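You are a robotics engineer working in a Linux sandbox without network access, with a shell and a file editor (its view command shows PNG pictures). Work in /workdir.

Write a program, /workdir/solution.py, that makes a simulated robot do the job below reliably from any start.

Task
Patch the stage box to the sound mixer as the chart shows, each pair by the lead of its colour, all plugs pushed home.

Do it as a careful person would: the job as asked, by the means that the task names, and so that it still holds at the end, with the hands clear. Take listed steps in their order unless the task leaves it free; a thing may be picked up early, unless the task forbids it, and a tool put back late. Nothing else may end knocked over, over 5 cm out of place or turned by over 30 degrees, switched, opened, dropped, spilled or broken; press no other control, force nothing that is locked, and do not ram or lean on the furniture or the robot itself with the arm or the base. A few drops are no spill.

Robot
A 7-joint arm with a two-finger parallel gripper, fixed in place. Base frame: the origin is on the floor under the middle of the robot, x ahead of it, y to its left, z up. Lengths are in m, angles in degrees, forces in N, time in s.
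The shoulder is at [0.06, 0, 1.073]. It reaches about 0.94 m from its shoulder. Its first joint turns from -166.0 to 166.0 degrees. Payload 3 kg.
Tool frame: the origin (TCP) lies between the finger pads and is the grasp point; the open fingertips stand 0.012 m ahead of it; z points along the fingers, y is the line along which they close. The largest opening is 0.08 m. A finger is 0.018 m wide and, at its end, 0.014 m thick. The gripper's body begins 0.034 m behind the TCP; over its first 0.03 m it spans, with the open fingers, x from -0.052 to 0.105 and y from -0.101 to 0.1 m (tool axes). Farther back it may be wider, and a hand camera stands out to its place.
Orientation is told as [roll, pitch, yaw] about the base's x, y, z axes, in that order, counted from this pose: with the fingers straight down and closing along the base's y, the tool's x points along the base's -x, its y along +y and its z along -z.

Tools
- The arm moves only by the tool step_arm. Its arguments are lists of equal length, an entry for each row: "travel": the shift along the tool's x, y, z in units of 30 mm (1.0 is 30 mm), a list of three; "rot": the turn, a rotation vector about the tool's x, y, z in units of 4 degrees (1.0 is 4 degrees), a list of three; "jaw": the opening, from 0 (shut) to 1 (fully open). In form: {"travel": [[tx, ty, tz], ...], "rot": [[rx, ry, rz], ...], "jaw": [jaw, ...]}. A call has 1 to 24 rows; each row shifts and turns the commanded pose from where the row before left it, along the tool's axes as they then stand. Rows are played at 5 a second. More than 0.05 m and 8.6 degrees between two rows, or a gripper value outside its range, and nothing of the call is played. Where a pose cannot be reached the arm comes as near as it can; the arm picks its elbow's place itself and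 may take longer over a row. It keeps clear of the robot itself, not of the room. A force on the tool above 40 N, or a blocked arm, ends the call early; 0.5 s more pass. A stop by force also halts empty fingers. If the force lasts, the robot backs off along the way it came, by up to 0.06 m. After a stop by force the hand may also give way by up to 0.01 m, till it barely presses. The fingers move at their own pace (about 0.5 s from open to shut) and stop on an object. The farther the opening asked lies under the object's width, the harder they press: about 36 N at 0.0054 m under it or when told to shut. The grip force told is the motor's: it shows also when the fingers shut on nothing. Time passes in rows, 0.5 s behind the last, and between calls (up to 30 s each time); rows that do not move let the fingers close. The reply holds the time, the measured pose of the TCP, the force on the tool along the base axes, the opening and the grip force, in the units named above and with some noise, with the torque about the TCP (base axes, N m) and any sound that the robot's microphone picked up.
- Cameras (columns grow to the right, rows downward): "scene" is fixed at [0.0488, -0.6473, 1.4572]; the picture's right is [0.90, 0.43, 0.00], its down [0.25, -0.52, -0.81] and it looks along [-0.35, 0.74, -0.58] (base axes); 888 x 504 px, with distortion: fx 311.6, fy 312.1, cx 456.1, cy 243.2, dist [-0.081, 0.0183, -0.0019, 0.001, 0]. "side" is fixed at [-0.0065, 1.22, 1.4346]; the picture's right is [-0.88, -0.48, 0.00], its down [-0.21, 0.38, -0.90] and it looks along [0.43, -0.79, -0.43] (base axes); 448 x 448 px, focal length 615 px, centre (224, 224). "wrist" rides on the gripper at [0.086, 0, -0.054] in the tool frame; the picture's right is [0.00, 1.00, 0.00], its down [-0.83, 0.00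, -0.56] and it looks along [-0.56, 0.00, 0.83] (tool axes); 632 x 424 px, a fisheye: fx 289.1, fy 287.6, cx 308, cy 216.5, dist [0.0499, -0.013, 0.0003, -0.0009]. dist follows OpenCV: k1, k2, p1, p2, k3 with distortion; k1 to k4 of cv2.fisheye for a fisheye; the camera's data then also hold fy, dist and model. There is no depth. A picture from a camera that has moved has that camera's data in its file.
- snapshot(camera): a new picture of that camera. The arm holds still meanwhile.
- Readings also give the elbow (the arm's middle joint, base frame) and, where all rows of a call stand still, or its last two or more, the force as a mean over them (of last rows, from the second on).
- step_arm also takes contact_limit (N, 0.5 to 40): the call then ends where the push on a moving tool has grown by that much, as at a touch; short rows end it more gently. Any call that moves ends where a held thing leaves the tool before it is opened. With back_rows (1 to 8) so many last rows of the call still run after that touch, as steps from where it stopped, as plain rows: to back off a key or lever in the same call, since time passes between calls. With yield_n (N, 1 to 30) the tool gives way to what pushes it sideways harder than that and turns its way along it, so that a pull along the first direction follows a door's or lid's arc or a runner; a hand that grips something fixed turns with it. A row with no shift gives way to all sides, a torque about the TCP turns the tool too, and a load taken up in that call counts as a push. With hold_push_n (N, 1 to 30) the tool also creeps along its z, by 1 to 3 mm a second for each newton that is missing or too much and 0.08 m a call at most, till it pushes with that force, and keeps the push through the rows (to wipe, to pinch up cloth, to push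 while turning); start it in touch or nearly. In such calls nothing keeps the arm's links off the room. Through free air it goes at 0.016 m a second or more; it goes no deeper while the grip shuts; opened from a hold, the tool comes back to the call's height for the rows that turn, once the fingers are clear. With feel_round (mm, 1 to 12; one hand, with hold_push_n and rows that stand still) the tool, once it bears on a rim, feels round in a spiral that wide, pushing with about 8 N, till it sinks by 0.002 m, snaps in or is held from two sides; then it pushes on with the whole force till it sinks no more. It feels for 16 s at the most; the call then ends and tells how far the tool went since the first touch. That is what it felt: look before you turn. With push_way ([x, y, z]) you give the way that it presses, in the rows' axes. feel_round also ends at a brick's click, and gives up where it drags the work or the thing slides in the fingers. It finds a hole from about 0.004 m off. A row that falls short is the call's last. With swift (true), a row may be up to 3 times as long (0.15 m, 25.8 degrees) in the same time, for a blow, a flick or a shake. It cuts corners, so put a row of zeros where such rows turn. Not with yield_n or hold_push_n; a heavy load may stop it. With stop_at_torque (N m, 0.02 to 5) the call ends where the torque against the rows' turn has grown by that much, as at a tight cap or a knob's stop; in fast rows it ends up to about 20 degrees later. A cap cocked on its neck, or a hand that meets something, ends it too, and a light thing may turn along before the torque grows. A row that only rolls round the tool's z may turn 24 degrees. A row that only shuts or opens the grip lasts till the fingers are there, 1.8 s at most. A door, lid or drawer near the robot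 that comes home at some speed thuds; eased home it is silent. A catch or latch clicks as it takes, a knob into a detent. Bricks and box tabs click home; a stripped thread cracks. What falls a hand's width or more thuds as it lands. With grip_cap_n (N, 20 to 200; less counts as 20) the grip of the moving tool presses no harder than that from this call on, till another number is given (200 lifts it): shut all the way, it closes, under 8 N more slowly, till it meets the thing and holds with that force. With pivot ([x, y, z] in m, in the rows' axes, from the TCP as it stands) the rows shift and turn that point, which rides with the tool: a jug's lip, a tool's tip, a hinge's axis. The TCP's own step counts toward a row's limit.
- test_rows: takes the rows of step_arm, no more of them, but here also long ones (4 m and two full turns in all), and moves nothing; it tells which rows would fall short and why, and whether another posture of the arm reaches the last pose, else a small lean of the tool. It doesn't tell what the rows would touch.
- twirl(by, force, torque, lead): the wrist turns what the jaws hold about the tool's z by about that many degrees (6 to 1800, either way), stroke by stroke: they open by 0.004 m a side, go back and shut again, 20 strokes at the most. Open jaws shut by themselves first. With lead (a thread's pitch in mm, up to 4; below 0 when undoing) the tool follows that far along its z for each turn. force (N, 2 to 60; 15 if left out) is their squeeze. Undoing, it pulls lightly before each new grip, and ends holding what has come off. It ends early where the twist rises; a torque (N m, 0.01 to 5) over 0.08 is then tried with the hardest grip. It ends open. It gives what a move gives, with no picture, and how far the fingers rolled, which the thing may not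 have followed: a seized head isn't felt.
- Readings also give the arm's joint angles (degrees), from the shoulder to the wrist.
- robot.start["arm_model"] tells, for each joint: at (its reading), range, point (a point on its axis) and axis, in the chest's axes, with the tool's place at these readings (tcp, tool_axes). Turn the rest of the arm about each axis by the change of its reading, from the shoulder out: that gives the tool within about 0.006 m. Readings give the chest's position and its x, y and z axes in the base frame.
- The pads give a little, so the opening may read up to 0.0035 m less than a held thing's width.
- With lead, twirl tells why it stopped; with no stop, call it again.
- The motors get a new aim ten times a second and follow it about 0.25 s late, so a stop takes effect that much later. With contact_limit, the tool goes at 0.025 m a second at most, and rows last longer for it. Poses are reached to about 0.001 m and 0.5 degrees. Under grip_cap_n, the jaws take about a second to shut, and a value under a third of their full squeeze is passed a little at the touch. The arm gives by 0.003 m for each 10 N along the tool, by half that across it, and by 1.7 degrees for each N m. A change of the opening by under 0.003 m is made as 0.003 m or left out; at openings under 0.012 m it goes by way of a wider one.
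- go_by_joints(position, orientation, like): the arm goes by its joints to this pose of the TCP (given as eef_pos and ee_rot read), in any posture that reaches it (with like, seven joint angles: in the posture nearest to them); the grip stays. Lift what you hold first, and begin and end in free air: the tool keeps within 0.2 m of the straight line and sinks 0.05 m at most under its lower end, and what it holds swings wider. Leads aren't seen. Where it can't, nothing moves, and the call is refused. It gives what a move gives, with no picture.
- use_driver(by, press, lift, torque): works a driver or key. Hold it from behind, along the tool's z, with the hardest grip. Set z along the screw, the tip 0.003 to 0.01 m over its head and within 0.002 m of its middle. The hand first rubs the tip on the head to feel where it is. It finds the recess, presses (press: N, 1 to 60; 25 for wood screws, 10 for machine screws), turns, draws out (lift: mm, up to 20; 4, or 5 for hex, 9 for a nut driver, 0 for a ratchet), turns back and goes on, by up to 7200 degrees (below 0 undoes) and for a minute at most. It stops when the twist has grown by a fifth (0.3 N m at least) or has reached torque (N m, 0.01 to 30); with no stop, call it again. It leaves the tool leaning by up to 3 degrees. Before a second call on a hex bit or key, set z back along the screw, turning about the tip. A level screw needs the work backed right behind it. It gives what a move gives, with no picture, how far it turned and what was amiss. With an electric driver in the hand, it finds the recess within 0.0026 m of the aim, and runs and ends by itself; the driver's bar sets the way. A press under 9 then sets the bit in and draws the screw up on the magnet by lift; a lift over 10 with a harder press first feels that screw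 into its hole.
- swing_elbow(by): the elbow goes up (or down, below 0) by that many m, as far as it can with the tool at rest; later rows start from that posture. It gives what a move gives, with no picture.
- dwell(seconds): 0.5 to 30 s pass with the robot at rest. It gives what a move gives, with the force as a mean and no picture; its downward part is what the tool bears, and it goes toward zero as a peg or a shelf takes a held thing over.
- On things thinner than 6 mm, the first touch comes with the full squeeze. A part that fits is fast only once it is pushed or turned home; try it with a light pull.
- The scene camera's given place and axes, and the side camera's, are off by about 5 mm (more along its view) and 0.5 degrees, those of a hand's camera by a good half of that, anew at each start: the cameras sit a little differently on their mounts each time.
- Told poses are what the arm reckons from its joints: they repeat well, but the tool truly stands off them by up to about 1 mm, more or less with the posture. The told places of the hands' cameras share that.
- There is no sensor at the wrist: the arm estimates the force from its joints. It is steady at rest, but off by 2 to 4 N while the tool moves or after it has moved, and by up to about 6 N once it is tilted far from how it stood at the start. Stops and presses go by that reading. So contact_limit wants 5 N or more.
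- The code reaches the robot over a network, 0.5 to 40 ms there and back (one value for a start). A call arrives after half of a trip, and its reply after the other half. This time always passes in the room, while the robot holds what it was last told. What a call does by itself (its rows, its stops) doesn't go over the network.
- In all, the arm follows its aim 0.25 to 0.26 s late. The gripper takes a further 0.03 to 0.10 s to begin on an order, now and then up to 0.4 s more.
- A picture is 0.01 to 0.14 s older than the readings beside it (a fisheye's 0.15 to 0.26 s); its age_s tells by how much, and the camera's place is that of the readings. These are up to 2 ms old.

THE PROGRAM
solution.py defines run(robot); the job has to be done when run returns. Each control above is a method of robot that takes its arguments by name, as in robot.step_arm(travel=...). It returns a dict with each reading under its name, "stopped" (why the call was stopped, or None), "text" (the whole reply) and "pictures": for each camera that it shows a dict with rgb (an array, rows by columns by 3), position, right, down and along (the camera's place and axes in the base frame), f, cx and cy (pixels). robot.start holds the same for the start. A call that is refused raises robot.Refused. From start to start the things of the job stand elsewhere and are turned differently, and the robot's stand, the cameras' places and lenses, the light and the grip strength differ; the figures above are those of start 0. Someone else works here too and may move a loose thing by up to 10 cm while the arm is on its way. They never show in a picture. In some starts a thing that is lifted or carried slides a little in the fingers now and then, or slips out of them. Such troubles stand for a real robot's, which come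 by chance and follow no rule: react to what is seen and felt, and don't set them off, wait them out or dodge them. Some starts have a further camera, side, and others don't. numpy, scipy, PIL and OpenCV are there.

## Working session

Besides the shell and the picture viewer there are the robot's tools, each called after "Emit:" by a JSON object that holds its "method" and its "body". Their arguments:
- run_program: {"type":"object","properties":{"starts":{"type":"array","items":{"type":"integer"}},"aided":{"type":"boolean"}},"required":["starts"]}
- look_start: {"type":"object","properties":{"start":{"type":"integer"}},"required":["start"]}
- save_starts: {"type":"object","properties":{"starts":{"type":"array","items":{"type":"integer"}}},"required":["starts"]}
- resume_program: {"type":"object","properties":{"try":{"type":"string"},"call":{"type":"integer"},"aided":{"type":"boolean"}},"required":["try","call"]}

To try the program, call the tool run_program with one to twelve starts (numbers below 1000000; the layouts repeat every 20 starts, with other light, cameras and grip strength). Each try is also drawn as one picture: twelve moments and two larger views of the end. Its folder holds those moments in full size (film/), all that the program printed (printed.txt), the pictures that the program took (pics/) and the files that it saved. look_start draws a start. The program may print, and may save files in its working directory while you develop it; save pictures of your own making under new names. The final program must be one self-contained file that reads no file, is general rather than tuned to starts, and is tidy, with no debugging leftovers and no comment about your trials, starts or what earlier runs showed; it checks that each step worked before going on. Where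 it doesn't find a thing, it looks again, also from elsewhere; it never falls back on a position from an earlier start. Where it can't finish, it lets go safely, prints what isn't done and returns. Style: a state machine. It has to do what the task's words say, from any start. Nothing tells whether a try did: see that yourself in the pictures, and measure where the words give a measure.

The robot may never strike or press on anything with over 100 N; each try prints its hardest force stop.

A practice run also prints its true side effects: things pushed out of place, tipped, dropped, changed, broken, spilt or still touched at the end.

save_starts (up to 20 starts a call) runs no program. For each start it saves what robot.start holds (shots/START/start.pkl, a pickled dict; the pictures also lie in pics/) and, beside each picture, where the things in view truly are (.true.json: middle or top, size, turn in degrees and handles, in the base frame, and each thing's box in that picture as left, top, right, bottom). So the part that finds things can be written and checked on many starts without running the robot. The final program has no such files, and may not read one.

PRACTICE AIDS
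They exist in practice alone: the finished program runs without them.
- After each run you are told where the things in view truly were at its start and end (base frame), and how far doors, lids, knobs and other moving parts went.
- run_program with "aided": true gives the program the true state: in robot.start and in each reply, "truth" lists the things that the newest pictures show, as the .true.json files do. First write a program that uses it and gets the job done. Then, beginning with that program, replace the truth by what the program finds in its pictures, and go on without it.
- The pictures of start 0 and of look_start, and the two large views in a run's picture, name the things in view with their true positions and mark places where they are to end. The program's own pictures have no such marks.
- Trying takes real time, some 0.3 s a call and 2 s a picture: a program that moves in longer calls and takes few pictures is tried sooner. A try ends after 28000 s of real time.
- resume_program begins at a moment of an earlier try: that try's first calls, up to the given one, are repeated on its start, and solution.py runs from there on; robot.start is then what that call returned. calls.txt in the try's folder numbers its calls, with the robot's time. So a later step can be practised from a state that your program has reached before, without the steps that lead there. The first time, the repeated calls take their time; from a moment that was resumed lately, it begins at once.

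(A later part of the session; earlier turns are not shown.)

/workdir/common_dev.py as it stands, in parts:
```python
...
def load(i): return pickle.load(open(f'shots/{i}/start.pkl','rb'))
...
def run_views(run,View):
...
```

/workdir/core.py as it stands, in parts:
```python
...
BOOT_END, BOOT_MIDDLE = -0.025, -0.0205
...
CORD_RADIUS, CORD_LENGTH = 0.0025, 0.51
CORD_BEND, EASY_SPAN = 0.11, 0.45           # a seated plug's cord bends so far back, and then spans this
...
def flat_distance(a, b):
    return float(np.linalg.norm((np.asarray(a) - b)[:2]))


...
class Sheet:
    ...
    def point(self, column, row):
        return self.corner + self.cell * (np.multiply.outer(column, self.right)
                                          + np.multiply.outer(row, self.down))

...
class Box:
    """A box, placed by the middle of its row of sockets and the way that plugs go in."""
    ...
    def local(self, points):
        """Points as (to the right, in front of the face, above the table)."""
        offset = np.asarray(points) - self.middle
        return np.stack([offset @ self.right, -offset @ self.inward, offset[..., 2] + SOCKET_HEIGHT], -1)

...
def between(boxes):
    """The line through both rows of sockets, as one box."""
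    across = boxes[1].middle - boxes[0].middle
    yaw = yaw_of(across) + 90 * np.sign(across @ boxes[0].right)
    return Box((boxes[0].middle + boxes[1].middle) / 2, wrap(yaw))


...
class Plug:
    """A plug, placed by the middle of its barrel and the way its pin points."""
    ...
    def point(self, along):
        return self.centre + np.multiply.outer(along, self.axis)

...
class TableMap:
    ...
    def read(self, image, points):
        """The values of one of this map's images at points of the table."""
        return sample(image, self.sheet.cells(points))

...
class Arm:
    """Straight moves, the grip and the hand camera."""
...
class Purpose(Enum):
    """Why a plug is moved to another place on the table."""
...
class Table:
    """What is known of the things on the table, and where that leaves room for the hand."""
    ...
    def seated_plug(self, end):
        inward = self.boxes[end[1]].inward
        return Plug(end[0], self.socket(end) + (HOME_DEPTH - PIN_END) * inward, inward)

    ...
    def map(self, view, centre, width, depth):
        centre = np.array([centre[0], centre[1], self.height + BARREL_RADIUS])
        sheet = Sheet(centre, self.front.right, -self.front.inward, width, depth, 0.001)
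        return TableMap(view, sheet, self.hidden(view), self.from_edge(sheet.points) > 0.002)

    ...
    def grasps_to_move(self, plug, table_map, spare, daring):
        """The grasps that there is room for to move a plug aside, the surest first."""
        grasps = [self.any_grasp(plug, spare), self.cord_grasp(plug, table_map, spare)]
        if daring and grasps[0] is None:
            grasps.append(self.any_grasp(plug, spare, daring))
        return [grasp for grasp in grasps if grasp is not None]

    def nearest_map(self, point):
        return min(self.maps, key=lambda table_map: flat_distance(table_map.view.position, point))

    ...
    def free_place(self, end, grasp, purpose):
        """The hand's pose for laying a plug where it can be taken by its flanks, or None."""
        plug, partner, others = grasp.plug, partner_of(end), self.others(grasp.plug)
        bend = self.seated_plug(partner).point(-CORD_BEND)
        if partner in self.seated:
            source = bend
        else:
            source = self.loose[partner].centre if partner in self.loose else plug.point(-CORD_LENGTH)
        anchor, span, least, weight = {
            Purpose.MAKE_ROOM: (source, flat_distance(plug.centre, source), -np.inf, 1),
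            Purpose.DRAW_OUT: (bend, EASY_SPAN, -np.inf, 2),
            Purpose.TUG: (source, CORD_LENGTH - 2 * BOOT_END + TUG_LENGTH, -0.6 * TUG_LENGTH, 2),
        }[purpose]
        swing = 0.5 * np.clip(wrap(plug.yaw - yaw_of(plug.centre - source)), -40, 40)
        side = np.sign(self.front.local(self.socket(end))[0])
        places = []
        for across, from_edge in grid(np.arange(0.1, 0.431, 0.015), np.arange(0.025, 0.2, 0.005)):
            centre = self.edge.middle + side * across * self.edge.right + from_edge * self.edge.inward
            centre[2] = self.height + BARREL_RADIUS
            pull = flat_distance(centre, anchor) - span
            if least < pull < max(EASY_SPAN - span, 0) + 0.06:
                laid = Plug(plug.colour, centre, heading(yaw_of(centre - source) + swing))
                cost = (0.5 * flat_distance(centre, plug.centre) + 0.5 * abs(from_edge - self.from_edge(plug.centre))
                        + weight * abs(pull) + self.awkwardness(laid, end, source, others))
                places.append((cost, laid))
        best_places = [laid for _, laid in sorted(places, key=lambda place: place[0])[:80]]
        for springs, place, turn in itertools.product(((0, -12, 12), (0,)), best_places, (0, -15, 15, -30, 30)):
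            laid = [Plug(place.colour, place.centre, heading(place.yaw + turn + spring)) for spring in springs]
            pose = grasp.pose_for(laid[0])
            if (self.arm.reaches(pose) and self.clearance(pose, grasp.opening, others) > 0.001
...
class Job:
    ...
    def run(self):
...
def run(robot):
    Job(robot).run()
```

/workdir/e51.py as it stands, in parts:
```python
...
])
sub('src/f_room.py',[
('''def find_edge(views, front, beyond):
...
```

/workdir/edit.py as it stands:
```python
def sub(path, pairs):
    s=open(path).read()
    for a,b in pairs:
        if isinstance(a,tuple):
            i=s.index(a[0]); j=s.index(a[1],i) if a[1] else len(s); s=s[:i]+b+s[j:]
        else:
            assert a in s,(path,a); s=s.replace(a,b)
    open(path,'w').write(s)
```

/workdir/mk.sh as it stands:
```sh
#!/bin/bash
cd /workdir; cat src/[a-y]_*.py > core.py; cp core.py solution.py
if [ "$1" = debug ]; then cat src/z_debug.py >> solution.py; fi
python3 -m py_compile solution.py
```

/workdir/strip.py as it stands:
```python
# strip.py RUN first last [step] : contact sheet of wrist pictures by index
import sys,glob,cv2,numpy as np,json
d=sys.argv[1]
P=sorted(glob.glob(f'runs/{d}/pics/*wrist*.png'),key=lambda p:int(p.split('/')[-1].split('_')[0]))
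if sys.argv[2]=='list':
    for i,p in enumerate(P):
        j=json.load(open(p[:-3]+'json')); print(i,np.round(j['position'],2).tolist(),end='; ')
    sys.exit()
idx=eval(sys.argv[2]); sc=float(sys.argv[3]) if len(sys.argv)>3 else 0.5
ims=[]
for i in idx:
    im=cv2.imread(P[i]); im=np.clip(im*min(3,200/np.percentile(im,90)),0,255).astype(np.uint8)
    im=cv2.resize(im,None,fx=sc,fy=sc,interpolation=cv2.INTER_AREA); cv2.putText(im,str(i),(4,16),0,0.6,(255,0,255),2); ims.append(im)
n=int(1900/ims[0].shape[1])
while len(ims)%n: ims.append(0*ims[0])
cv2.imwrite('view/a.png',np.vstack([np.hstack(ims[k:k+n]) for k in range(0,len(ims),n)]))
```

View /workdir/view/ends1.png

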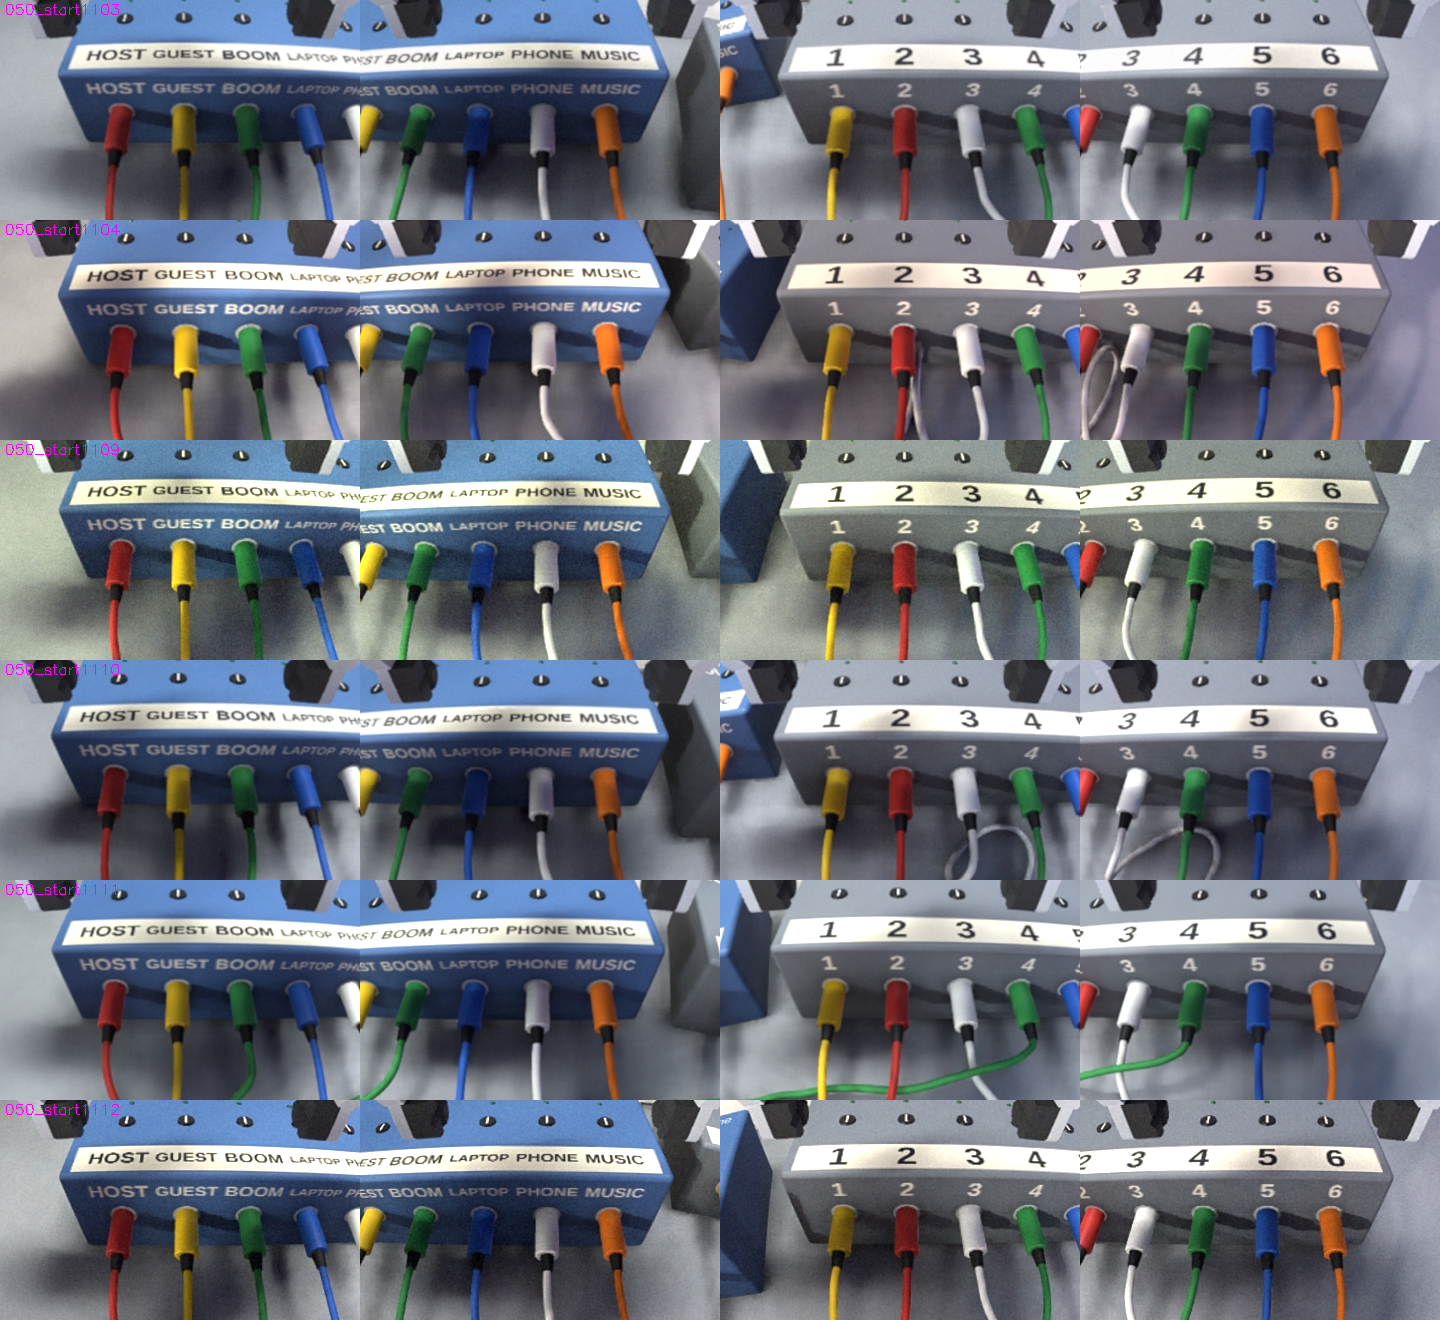

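View /workdir/view/ends.png

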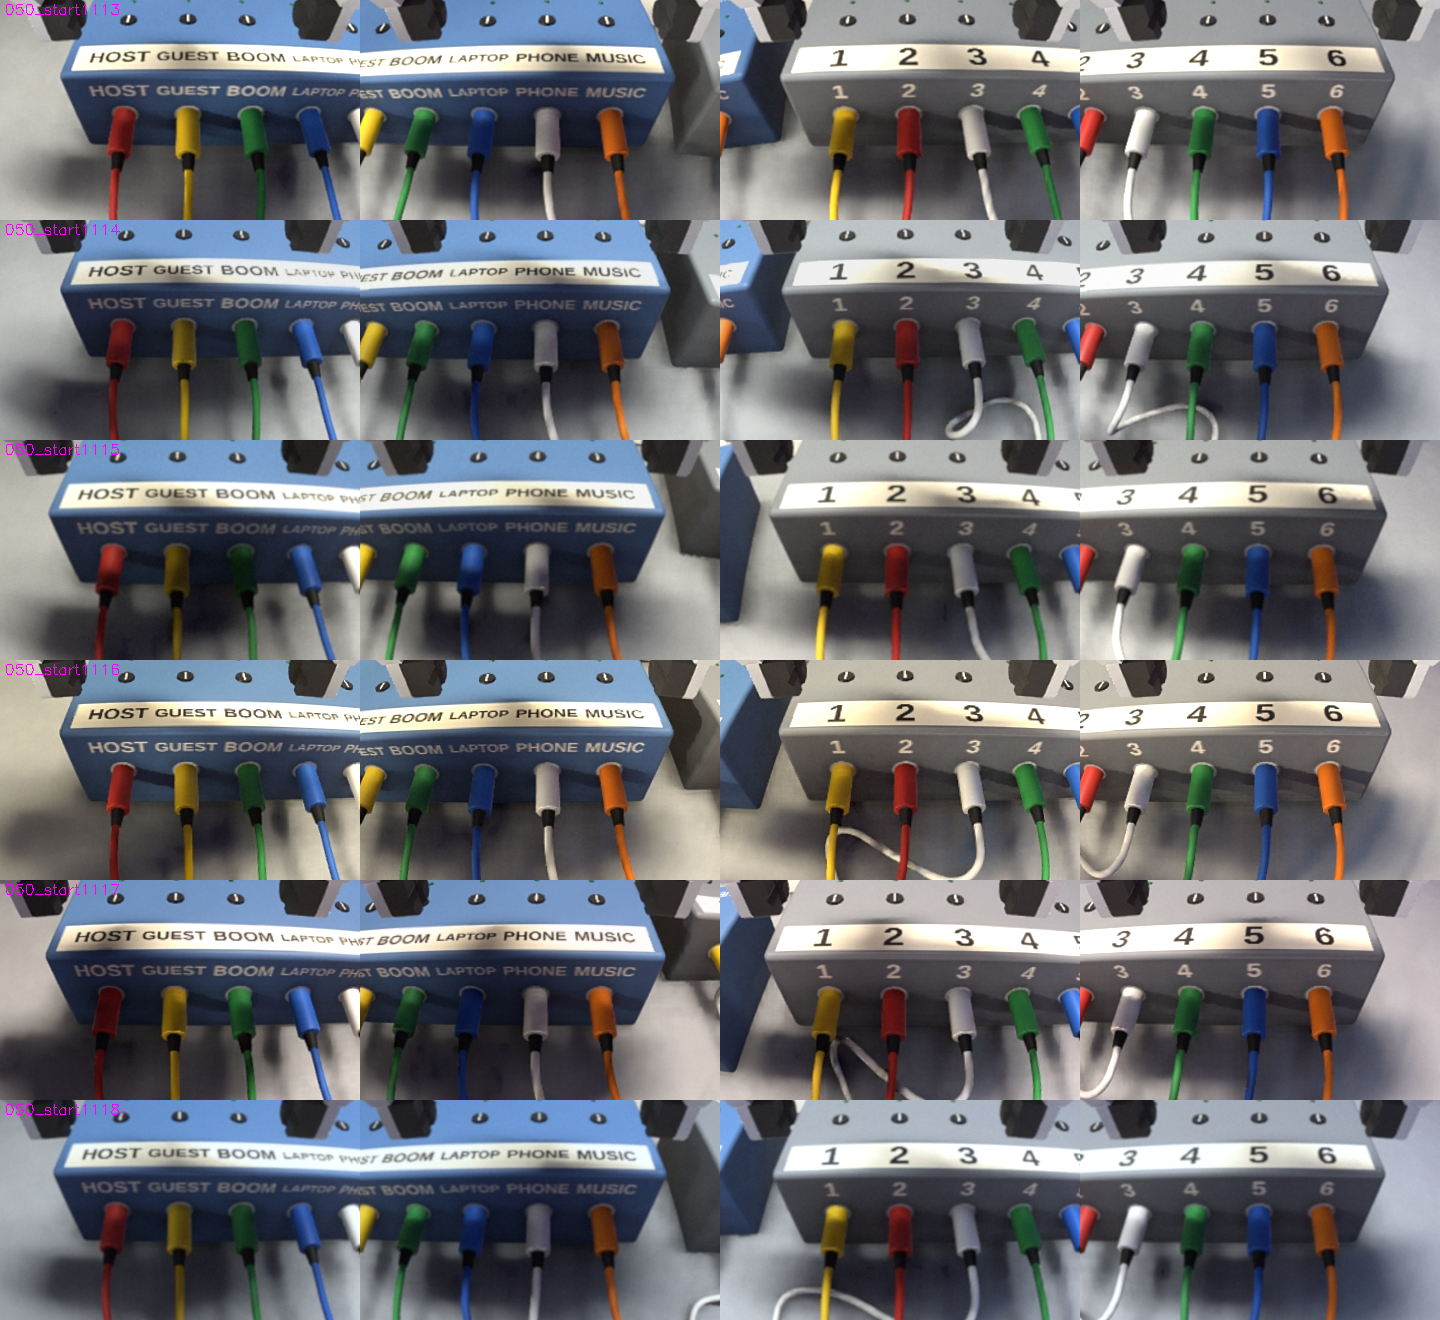

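```bash
cd /workdir && grep -n -B14 -m1 "^move_aside ('green', 0)" runs/050_start1111/trace.txt | cut -c1-260; grep -m2 -A3 "^survey_boxes\|^study_chart" runs/050_start1111/trace.txt | grep -v pic | cut -c1-250; grep "Box(" runs/050_start1111/trace.txt | head -1 | cut -c1-300; grep " edge" runs/050_start1111/trace.txt; python strip.py 050_start1111 "[74,75,76,77,79,85,88,106,115]" 0.98
```

```text
286-  call435 t634 {'contact_limit': 15} F[-6.4, -7.4, 1.1] op0.0125 rot[0.1, -3.4, 36.4] heard=None stop=None 
287-  push from 20.1 way 13.4 most 30 stiff False: 0.6/11 1.9/11 3.1/11 4.8/10 6.0/11 7.2/11 8.6/10 9.8/9* 11.0/10 11.0/12 11.0/16 grip 40.3
288-release ('green', 1) call446 t642
289-check ('green', 1) call449 t646
290-  pic 73
291-  fit green d[2.3, 0.4, -0.3] yaw-0.5 slope-0.3 z0.7796 s0.93
292-  fit green d[11.1, 0.4, -0.2] yaw-0.5 slope-0.3 z0.7798 s0.93
293-  fit green d[7.1, 0.5, 0.2] yaw-0.3 slope0.1 z0.7801 s0.46
294-  gap ('green', 1) -0.3 heard=snap
295-scan  call451 t648
296-  pic 74
297-  pic 75
298-   r0:0.94(-401,132,98) o1:0.93(406,167,-83) y0:0.94(-405,168,87) g0:0.94(-325,34,78) b1:0.94(341,117,-94)
299-choose  call458 t656
300:move_aside ('green', 0) call458 t656
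survey_boxes None call4 t5
  untwist [-63.0, 36.2, 94.2, 135.8, -40.7, 37.0, -10.0] [47.0, -3.1, -15.4, 137.6, 21.3, 30.8, -53.4] 4.0 None
--
study_chart None call48 t54
   {('red', 0): 0, ('red', 1): 1, ('yellow', 0): 1, ('yellow', 1): 0, ('green', 0): 2, ('green', 1): 3, ('blue', 0): 3, ('blue', 1): 4, ('white', 0): 4, ('white', 1): 2, ('orange', 0): 5, ('orange', 1): 5}
scan  call51 t63
   [Box(middle=array([0.3411, 0.5626, 0.7799]), yaw=np.float64(51.77431018131519)), Box(middle=array([0.543 , 0.3494, 0.7799]), yaw=np.float64(36.41964758602101))] [-1.5, -1.0, 0.9] [ 0.1076  0.0509 -0.1539]
   edge 256.0 44.939879972188066
```

View /workdir/view/a.png

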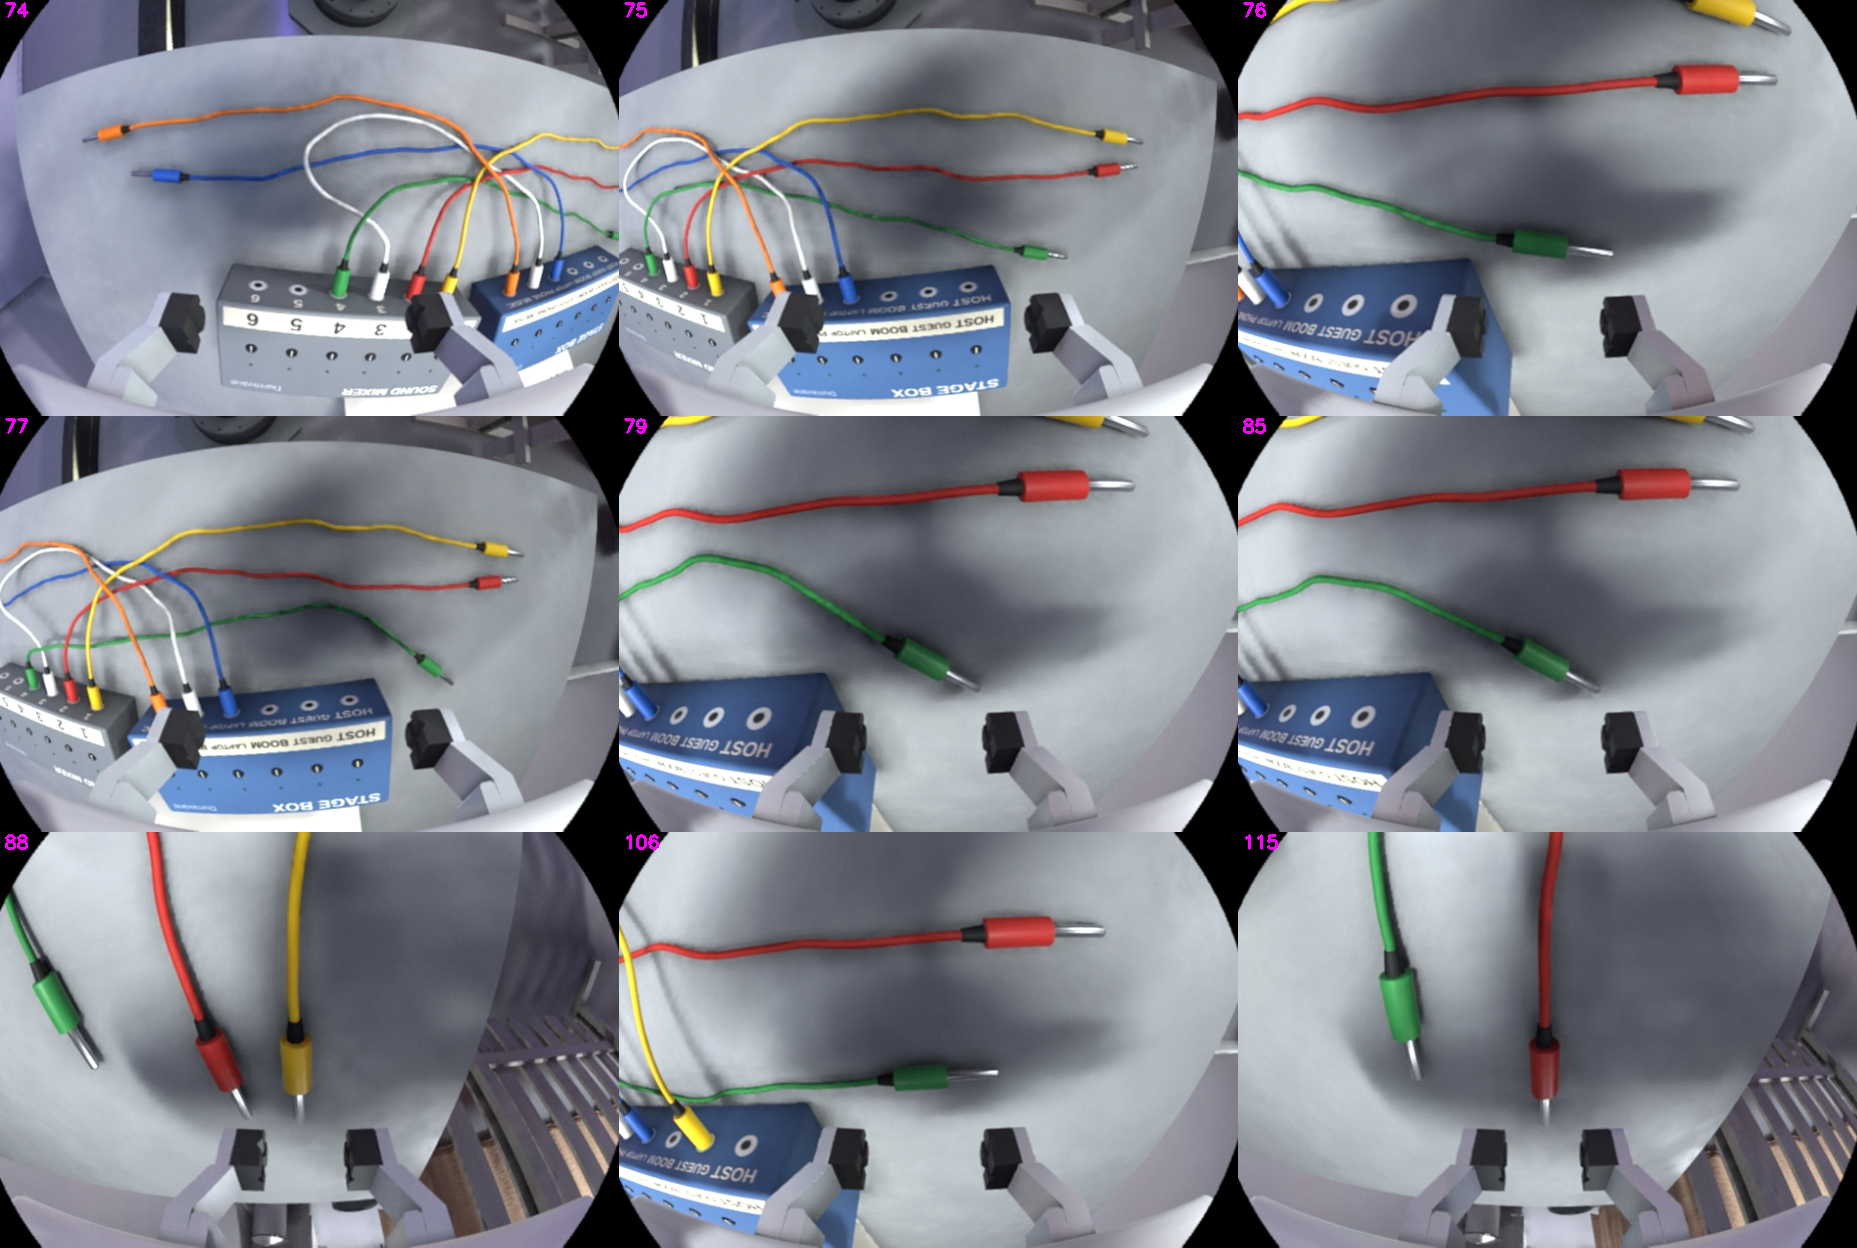

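```bash
cd /workdir; cat t40.py | cut -c1-220; echo ----; cat t39.py | cut -c1-220; echo ----; cat common_dev.py | cut -c1-200; grep -n "LOG\[-1\]\['table'\]" src/z_debug.py | cut -c150-600; grep -n "place', end" src/z_debug.py | cut -c150-500
```

```text
from common_dev import *
import core
from core import *
L,V=run_views('040_start1014',View); t=L[2]['table']
class R: start=load(14); Refused=Exception
arm=Arm(R); arm.reading=L[2]['reading']
T=Table(arm,[Box(*b) for b in t['boxes']],None); T.sockets=t['sockets']; T.seated=t['seated']; T.loose={e:Plug(**p) for e,p in t['loose'].items()}
for j in (1,2):
    v=V[j]; a=np.sign(T.front.local(v.position)[0])*0.2; T.maps.append(T.map(v,T.front.middle+a*T.front.right-0.14*T.front.inward,0.56,0.42))
T.edge=Box(T.front.middle-0.262*T.front.inward,44.94)
e=('green',1); p=Plug(**L[3]['fits'][0][1]); T.loose[e]=p; g=T.any_grasp(p)
near=T.map(V[3],p.centre,0.32,0.32)
if __name__=='__main__':
    print(T.front.local(p.centre),g.pose, T.front.yaw)
    from collections import Counter
    C=Counter(); seen=[]
    _r=arm.reaches; _c=T.clearance; _s=T.side_grasp; ins=[0]
    def r(pose,m=0.0):
        x=_r(pose,m)
        if not ins[0]: C['reach',bool(x)]+=1; seen.append(T.front.local(pose.position)[:2])
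        return x
    def c(*a):
        x=_c(*a)
        if not ins[0]: C['clear',x>0.002]+=1; C['cl%.4f'%x]+=1
        return x
    def s(*a):
        ins[0]=1; x=_s(*a); ins[0]=0; C['side',x is not None]+=1; return x
    arm.reaches=r; T.clearance=c; T.side_grasp=s
    print(T.free_place(e,g,Purpose.MAKE_ROOM),C.most_common(12)); seen=np.array(seen); print(seen.min(0),seen.max(0))
    C.clear()
    gc=T.cord_grasp(p,near); print(gc and (gc.opening,T.front.local(gc.pose.position)))
    if gc: print(T.free_place(e,gc,Purpose.MAKE_ROOM))
    sv('a',np.vstack([V[1].rgb,V[3].rgb]) if hasattr(V[1],'rgb') else V[3].image)
----
import sys
from common_dev import *
from core import *
ims=[]
for run,i,j,e in eval(sys.argv[1]):
    L,V,T=rebuild(run,i); v=V[j]; p=Plug(**L[j]['fits'][0][1]); T.loose[e]=p
    m=T.map(v,p.centre,0.32,0.32); im=np.clip(m.sheet.draw(v)[0],0,255).astype(np.uint8).copy()
    im=cv2.resize(im,None,fx=2,fy=2); px=lambda q: tuple(int(x) for x in m.sheet.cells(q)*2)
    for _,q,_ in m.follow_cord(p): cv2.circle(im,px(q),2,(0,0,0),-1)
    g=T.cord_grasp(p,m)
    if g is not None:
        for s in (-1,1):
            c=g.pose.position+grid([-.009,.009],[s*g.opening/2,s*(g.opening/2+.013)])@g.pose.axes.T[:2]
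            c[:,2]=T.height+CORD_RADIUS; c=v.position+(c-v.position)*(p.centre[2]-v.position[2])/(c[0,2]-v.position[2])
            cv2.polylines(im,[np.array([px(c[k]) for k in (0,1,3,2)])],True,(255,0,255),1)
    ims.append(im)
sv('a',sheet(ims,3))
----
import pickle, numpy as np, cv2, json
def load(i): return pickle.load(open(f'shots/{i}/start.pkl','rb'))
def sv(name,rgb): cv2.imwrite(f'/workdir/view/{name}.png', np.ascontiguousarray(rgb[...,::-1]))
def sheet(ims,cols):
    h=max(i.shape[0] for i in ims); w=max(i.shape[1] for i in ims)
    rows=(len(ims)+cols-1)//cols
    o=np.zeros((rows*h,cols*w,3),np.uint8)
    for k,i in enumerate(ims):
        if i.ndim==2: i=np.dstack([i]*3)
        o[k//cols*h:k//cols*h+i.shape[0],k%cols*w:k%cols*w+i.shape[1]]=i
    return o
import glob,os,re
def surveys():
    o={}
    for f in sorted(glob.glob('/workdir/runs/00[45]_start*/log.pkl')):
        o[int(re.search(r'start(\d+)',f).group(1))]=f
    return dict(sorted(o.items()))

def survey_views(k,View):
    L=pickle.load(open(surveys()[k],'rb'))
    return L,{i:View(s['pictures']['wrist'],s['last']) for i,s in enumerate(L) if 'wrist' in s['pictures'] and 'last' in s}
def run_views(run,View):
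    from PIL import Image
    d=glob.glob(f'/workdir/runs/{run}*')[0]
    L=pickle.load(open(d+'/log.pkl','rb')); fs=sorted((f for f in glob.glob(d+'/pics/*_wrist.png') if not f.endswith('/000_wrist.png')),key=lambda f:int(os.path.basename(f).split('_')[0]))
    class Lazy:
        def __len__(s): return len(L)
        def __getitem__(s,i):   # 1-based, as in trace.txt
            f=fs[i-1]; p=json.load(open(f[:-4]+'.json')); p['rgb']=np.array(Image.open(f).convert('RGB'))
            return View(p,L[i-1]['reading'],L[i-1]['mount'])
    return [None]+L,Lazy()

def rebuild(run,i):
    """Table as it was after the scan that ended with picture i."""
    import core
    L,V=run_views(run,core.View); k=int(re.search(r'start(\d+)',glob.glob(f'/workdir/runs/{run}*')[0]).group(1))
    class R: start=load(k%20); Refused=Exception
    arm=core.Arm(R); arm.reading=L[i]['reading']; t=L[i]['table']
    T=core.Table(arm,[core.Box(*b) for b in t['boxes']],None); T.sockets=t['sockets']; T.seated=t['seated']
    T.loose={e:core.Plug(**p) for e,p in t['loose'].items()}
    j=i
    while L[j]['state']=='scan':
        v=V[j]; a=np.sign(T.front.local(v.position)[0])*0.2
        T.maps.append(T.map(v,T.front.middle+a*T.front.right-0.14*T.front.inward,0.56,0.42)); j-=1
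    f=[n for n in range(1,len(L)) if L[n]['state']=='scan'][:2]
    T.edge=core.find_edge([V[n] for n in f],T.front,0.18)
    return L,V,T
e={e: p.__dict__.copy() for e, p in T.loose.items()})
se.lean:.0f} roll{g.pose.roll:.0f} w{g.width*1000:.0f} ->", None if p is None else (mm(self.front.local(p.position)[:2]), round(wrap(p.yaw - self.front.yaw))), f"{time.process_time() - t:.1f}s")
```

```bash
cd /workdir && cp core.py core_old.py && cat > e53.py <<'EOF'
from edit import sub
sub('src/f_room.py', [('''        bend = self.seated_plug(partner).point(-CORD_BEND)
        if partner in self.seated:
            source = bend
        else:
            source = self.loose[partner].centre if partner in self.loose else plug.point(-CORD_LENGTH)
''', '''        boot, bend = self.seated_plug(partner).point([BOOT_END, -CORD_BEND])
        if partner in self.seated:
            source, tether = bend, CORD_LENGTH
        else:
            source, tether = self.loose[partner].centre if partner in self.loose else plug.point(-CORD_LENGTH), np.inf
'''), ('''            if least < pull < max(EASY_SPAN - span, 0) + 0.06:
''', '''            if least < pull < max(EASY_SPAN - span, 0) + 0.06 and flat_distance(centre, boot) < tether:
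''')])
EOF
PYTHONPATH=. python e53.py && ./mk.sh debug && cat > t45.py <<'EOF'
import sys,re,glob,pickle
from common_dev import *
import core, core_old
from multiprocessing import Pool
def build(M,run,i,edge):
    L,V=run_views(run,M.View); k=int(run.split('start')[1])
    class R: start=load(k%20); Refused=Exception
    arm=M.Arm(R); arm.reading=L[i]['reading']; t=L[i]['table']
    B=[M.Box(*b) for b in t['boxes']]; f=M.between(B)
    T=M.Table(arm,B,None,M.Box(f.middle-edge[0]*f.inward,edge[1])); T.sockets=t['sockets']; T.seated=t['seated']
    T.loose={e:M.Plug(**p) for e,p in t['loose'].items()}
    j=i
    while L[j]['state']=='scan':
        v=V[j]; a=np.sign(T.front.local(v.position)[0])*0.2
        T.maps.append(T.map(v,T.front.middle+a*T.front.right-0.14*T.front.inward,0.56,0.42)); j-=1
    return L,V,T
def one(run):
    out=[]; lines=open(f'runs/{run}/trace.txt').read().split('\n')
    e=[l for l in lines if l.startswith('   edge')][0].split(); edge=(abs(float(e[1]))/1000,float(e[2]))
    pic=0; last=None
    for n,l in enumerate(lines):
        if l.startswith('  pic'): pic=int(l.split()[1])
        if l.startswith('choose') and lines[n-1].startswith('   '): last=pic
        m=re.match(r"  place \('(\w+)', (\d)\) (\w+) .*-> \(",l)
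        if not m: continue
        end=(m[1],int(m[2])); nxt=[x.split()[0] for x in lines[n:n+25] if x and x[0]!=' '][0]
        res=[]
        for M in (core_old,core):
            L,V,T=build(M,run,last,edge)
            if (end[0],1-end[1]) not in T.seated or end not in T.loose: break
            p=T.loose[end]; gs=T.grasps_to_move(p,T.nearest_map(p.centre),0.0,True)
            pl=None
            for g in gs:
                pl=T.free_place(end,g,M.Purpose[m[3]])
                if pl is not None: break
            boot=T.seated_plug((end[0],1-end[1])).point(M.BOOT_END)
            res.append(None if pl is None else (np.round(T.front.local(pl.position)[:2]*1000).astype(int).tolist(),round(M.flat_distance(pl.position,boot),3)))
        if len(res)==2 and (res[0]!=res[1] or nxt=='put_back'): out.append(f"{run} pic{pic} {end} {nxt} from {np.round(T.front.local(p.centre)[:2]*1000).astype(int).tolist()} old {res[0]} new {res[1]}")
        elif len(res)==2: out.append(None)
    return out
if __name__=='__main__':
    runs=[d.split('/')[1] for d in sorted(glob.glob('runs/050*')+glob.glob('runs/042*'))]
    with Pool(6) as P: R=sum(P.map(one,runs),[])
    print(len(R),'moves with seated partner'); print('\n'.join(r for r in R if r))
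EOF
nproc; timeout 560 python t45.py
```

```text
2
42 moves with seated partner
042_start1047 pic118 ('red', 0) put_back from [-355, 29] old ([-362, 129], 0.466) new ([-362, 129], 0.466)
042_start1075 pic81 ('green', 0) let_go from [-324, 43] old ([-334, 143], 0.511) new ([-334, 138], 0.51)
050_start1104 pic69 ('white', 1) let_go from [356, -7] old ([422, 29], 0.517) new ([407, 30], 0.502)
050_start1111 pic76 ('green', 0) put_back from [-325, 34] old ([-390, 86], 0.553) new ([-344, 90], 0.509)
050_start1111 pic79 ('green', 0) put_back from [-343, 33] old ([-405, 82], 0.568) new ([-344, 95], 0.509)
050_start1111 pic82 ('green', 0) put_back from [-349, 33] old ([-405, 82], 0.568) new ([-344, 95], 0.509)
050_start1111 pic85 ('green', 0) put_back from [-353, 33] old ([-405, 82], 0.568) new ([-344, 95], 0.509)
050_start1111 pic106 ('green', 0) put_back from [-358, 48] old ([-404, 94], 0.569) new ([-327, 167], 0.505)
050_start1111 pic109 ('green', 0) put_back from [-357, 48] old ([-404, 94], 0.569) new ([-327, 167], 0.505)
050_start1111 pic112 ('green', 0) put_back from [-359, 45] old ([-404, 92], 0.569) new ([-328, 165], 0.505)
050_start1112 pic72 ('green', 0) let_go from [-325, 20] old ([-337, 162], 0.511) new ([-337, 157], 0.51)
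050_start1117 pic87 ('green', 0) put_back from [-301, 9] old ([-322, 168], 0.508) new ([-322, 168], 0.508)
050_start1117 pic90 ('green', 0) put_back from [-301, 9] old ([-322, 163], 0.507) new ([-322, 163], 0.507)
```

```bash
cd /workdir; for s in 1103 1104 1109 1113 1115 1117; do echo "== $s"; grep -v "^  fit\|^  pic" runs/050_start$s/trace.txt | grep -B5 "^put_back" | grep -v "^choose\|^   " | cut -c1-185 | sed "s/the force on the tool changed by as much as was asked.*/FORCE/; s/the commanded pose.*//; s/heard=None//"; done; echo == 1118; grep -A9 "^pick_up ('orange', 0)" runs/050_start1118/trace.txt | cut -c1-170 | head -24; grep -B3 -A3 "passed its limit" runs/050_start1104/trace.txt | cut -c1-220
```

```text
== 1103
move_aside ('red', 1) call168 t235
  place ('red', 1) MAKE_ROOM grasp op0.044 yaw5 lean-0 roll0 w30 -> ([198.7, 174.8], -5) 0.2s
  descend True miss[-0.4, -0.1, 0.6] F[0.4, -0.1, 0.5]
  call175 t246 {'grip_cap_n': 20} F[1.4, -0.8, 2.7] op0.0 rot[-0.1, 0.1, 44.6]  stop=None 
put_back ('red', 1) call175 t246
== 1104
move_aside ('orange', 1) call115 t163
  place ('orange', 1) DRAW_OUT grasp op0.044 yaw4 lean-0 roll0 w30 -> ([395.9, 135.6], 4) 0.4s
  descend True miss[-0.6, -0.2, 1.0] F[0.7, -0.4, 0.7]
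  call122 t175 {'grip_cap_n': 20} F[1.1, -0.3, -0.2] op0.0375 rot[0.2, 0.0, 46.9]  stop=stopped in row 1: the force on the tool passed its limit at 40 N (the readings are from
put_back ('orange', 1) call122 t175
--
  descend True miss[-0.5, -0.3, 0.2] F[0.5, -0.6, 0.8]
  call164 t250 {'grip_cap_n': 200} F[0.6, -0.5, 0.9] op0.0125 rot[0.0, -0.7, 139.4]  stop=None 
carry ('orange', 0) call166 t254
aim ('orange', 0) call168 t261
  held [-7.2, 0.1, 12.1] [-0.9999 -0.0094 -0.0091] hole [74.0, -77.4, -0.2]
put_back ('orange', 0) call169 t261
== 1109
move_aside ('green', 1) call292 t415
  place ('green', 1) MAKE_ROOM grasp op0.044 yaw7 lean18 roll0 w30 -> ([218.9, 171.9], -8) 0.2s
  descend True miss[-0.7, -0.5, -0.9] F[-0.2, 0.5, 0.4]
  call299 t426 {'grip_cap_n': 20} F[-0.2, 0.6, 0.5] op0.0292 rot[0.0, -18.0, 51.7]  stop=None 
  call300 t427 {'contact_limit': 7.5} F[0.1, 0.3, 0.6] op0.0 rot[0.1, -18.0, 51.8]  stop=stopped in row 2: the held thing left the tool; 
put_back ('green', 1) call300 t427
== 1113
move_aside ('yellow', 0) call132 t179
  place ('yellow', 0) DRAW_OUT grasp op0.044 yaw22 lean-0 roll0 w30 -> ([-401.2, 222.5], 13) 0.4s
  descend True miss[0.1, -0.6, -0.4] F[0.3, -1.4, 0.5]
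  call139 t193 {'grip_cap_n': 20} F[-0.7, -2.8, 2.8] op0.0291 rot[0.2, -0.2, 65.3]  stop=None 
  call142 t206 {'contact_limit': 7.5} F[1.8, -1.0, 0.1] op0.0106 rot[0.2, -0.3, 56.9]  stop=stopped in row 22: the held thing left the tool; 
put_back ('yellow', 0) call142 t206
== 1115
move_aside ('green', 1) call78 t105
  place ('green', 1) MAKE_ROOM grasp op0.044 yaw165 lean-9 roll-3 w30 -> ([166.1, 161.9], 174) 0.2s
  untwist [-5.8, 31.5, 49.4, 101.5, -27.5, 49.8, -159.7] [31.3, 22.1, 6.4, 102.5, 0.2, 46.2, -176.7] 1.9 None
  descend True miss[0.3, -0.8, -0.7] F[1.4, 1.1, -0.5]
  call90 t128 {'grip_cap_n': 20} F[-0.3, -0.2, 6.8] op0.0 rot[-3.6, 9.5, -146.7]  stop=None 
put_back ('green', 1) call90 t128
== 1117
move_aside ('orange', 0) call114 t167
  place ('orange', 0) MAKE_ROOM grasp op0.044 yaw-3 lean-0 roll0 w30 -> ([-188.6, 203.0], -2) 0.2s
  descend True miss[0.3, -0.2, 0.2] F[1.4, 0.0, 1.2]
  call121 t178 {'grip_cap_n': 20} F[0.7, 1.0, 0.3] op0.0292 rot[0.3, 0.1, 43.8]  stop=None 
  call122 t179 {'contact_limit': 7.5} F[-0.4, -2.1, 1.8] op0.0245 rot[0.2, 0.0, 43.8]  stop=stopped in row 1: the held thing left the tool; 
put_back ('orange', 0) call122 t179
--
move_aside ('white', 0) call303 t436
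  place ('white', 0) MAKE_ROOM grasp op0.044 yaw5 lean-0 roll0 w30 -> ([-188.6, 203.0], 18) 0.2s
  descend True miss[0.6, -0.1, -0.6] F[0.9, -0.2, 3.6]
  call310 t447 {'grip_cap_n': 20} F[0.8, -0.2, 3.8] op0.029 rot[-0.1, 0.0, 51.9]  stop=None 
  call311 t447 {'contact_limit': 7.5} F[1.8, 0.9, 0.8] op0.0142 rot[-0.1, -0.1, 51.3]  stop=stopped in row 2: the held thing left the tool; 
put_back ('white', 0) call311 t447
--
move_aside ('green', 0) call516 t746
  place ('green', 0) MAKE_ROOM grasp op0.044 yaw-18 lean18 roll0 w30 -> ([-307.4, 169.9], 3) 0.3s
  descend True miss[-0.3, -0.3, -0.1] F[2.1, -1.6, 3.0]
  call523 t759 {'grip_cap_n': 20} F[2.1, -1.5, 3.0] op0.0 rot[-0.1, -18.2, 28.6]  stop=None 
put_back ('green', 0) call523 t759
--
move_aside ('green', 0) call532 t774
  place ('green', 0) MAKE_ROOM grasp op0.044 yaw-19 lean18 roll0 w30 -> ([-322.4, 164.5], 2) 0.3s
  descend True miss[0.7, 0.1, -0.0] F[1.1, -0.6, 3.0]
  call539 t788 {'grip_cap_n': 20} F[1.4, -0.7, 2.8] op0.0292 rot[-0.2, -18.0, 27.9]  stop=None 
  call540 t789 {'contact_limit': 7.5} F[2.1, -0.6, 0.8] op0.0142 rot[-0.2, -18.1, 27.9]  stop=stopped in row 2: the held thing left the tool; 
put_back ('green', 0) call540 t789
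== 1118
pick_up ('orange', 0) call162 t231
  untwist [21.2, 25.2, 49.3, 106.8, -18.5, 55.8, -57.3] [62.3, 17.4, 3.4, 107.3, 3.5, 53.9, -71.7] 2.0 None
  pic 31
  fit orange d[-2.1, -1.0, -0.0] yaw2.0 slope-0.0 z0.7468 s0.88
  fit orange d[-1.7, -1.0, -0.2] yaw2.2 slope-1.4 z0.7466 s0.88
  descend True miss[0.0, -0.3, 0.3] F[0.5, 0.0, 0.8]
  call171 t251 {'grip_cap_n': 200} F[0.4, -0.1, 0.8] op0.0192 rot[-0.1, -3.7, 136.9] heard=None stop=None 
let_go ('orange', 0) call171 t251
scan  call173 t255
  pic 32
--
pick_up ('orange', 0) call180 t268
  pic 34
  fit orange d[-2.4, -0.9, -0.0] yaw0.9 slope-0.0 z0.7468 s0.84
  fit orange d[0.1, -0.4, -2.3] yaw0.4 slope-1.1 z0.7446 s0.85
  descend True miss[-0.3, -0.0, 0.8] F[-0.5, 0.5, 0.9]
  call186 t284 {'grip_cap_n': 200} F[-0.7, 0.4, 1.4] op0.0192 rot[0.2, -4.0, 135.8] heard=None stop=None 
let_go ('orange', 0) call186 t284
scan  call188 t288
  pic 35
  pic 36
--
pick_up ('orange', 0) call216 t334
  pic 40
  fit orange d[-1.8, -0.9, 0.8] yaw-0.0 slope-1.3 z0.7484 s0.94
  place ('orange', 1) DRAW_OUT grasp op0.044 yaw4 lean-0 roll0 w30 -> ([395.9, 135.6], 4) 0.4s
  descend True miss[-0.6, -0.2, 1.0] F[0.7, -0.4, 0.7]
  call122 t175 {'grip_cap_n': 20} F[1.1, -0.3, -0.2] op0.0375 rot[0.2, 0.0, 46.9] heard=None stop=stopped in row 1: the force on the tool passed its limit at 40 N (the readings are from after the stop); the commanded pos
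put_back ('orange', 1) call122 t175
let_go ('orange', 1) call125 t179
scan  call127 t183
```

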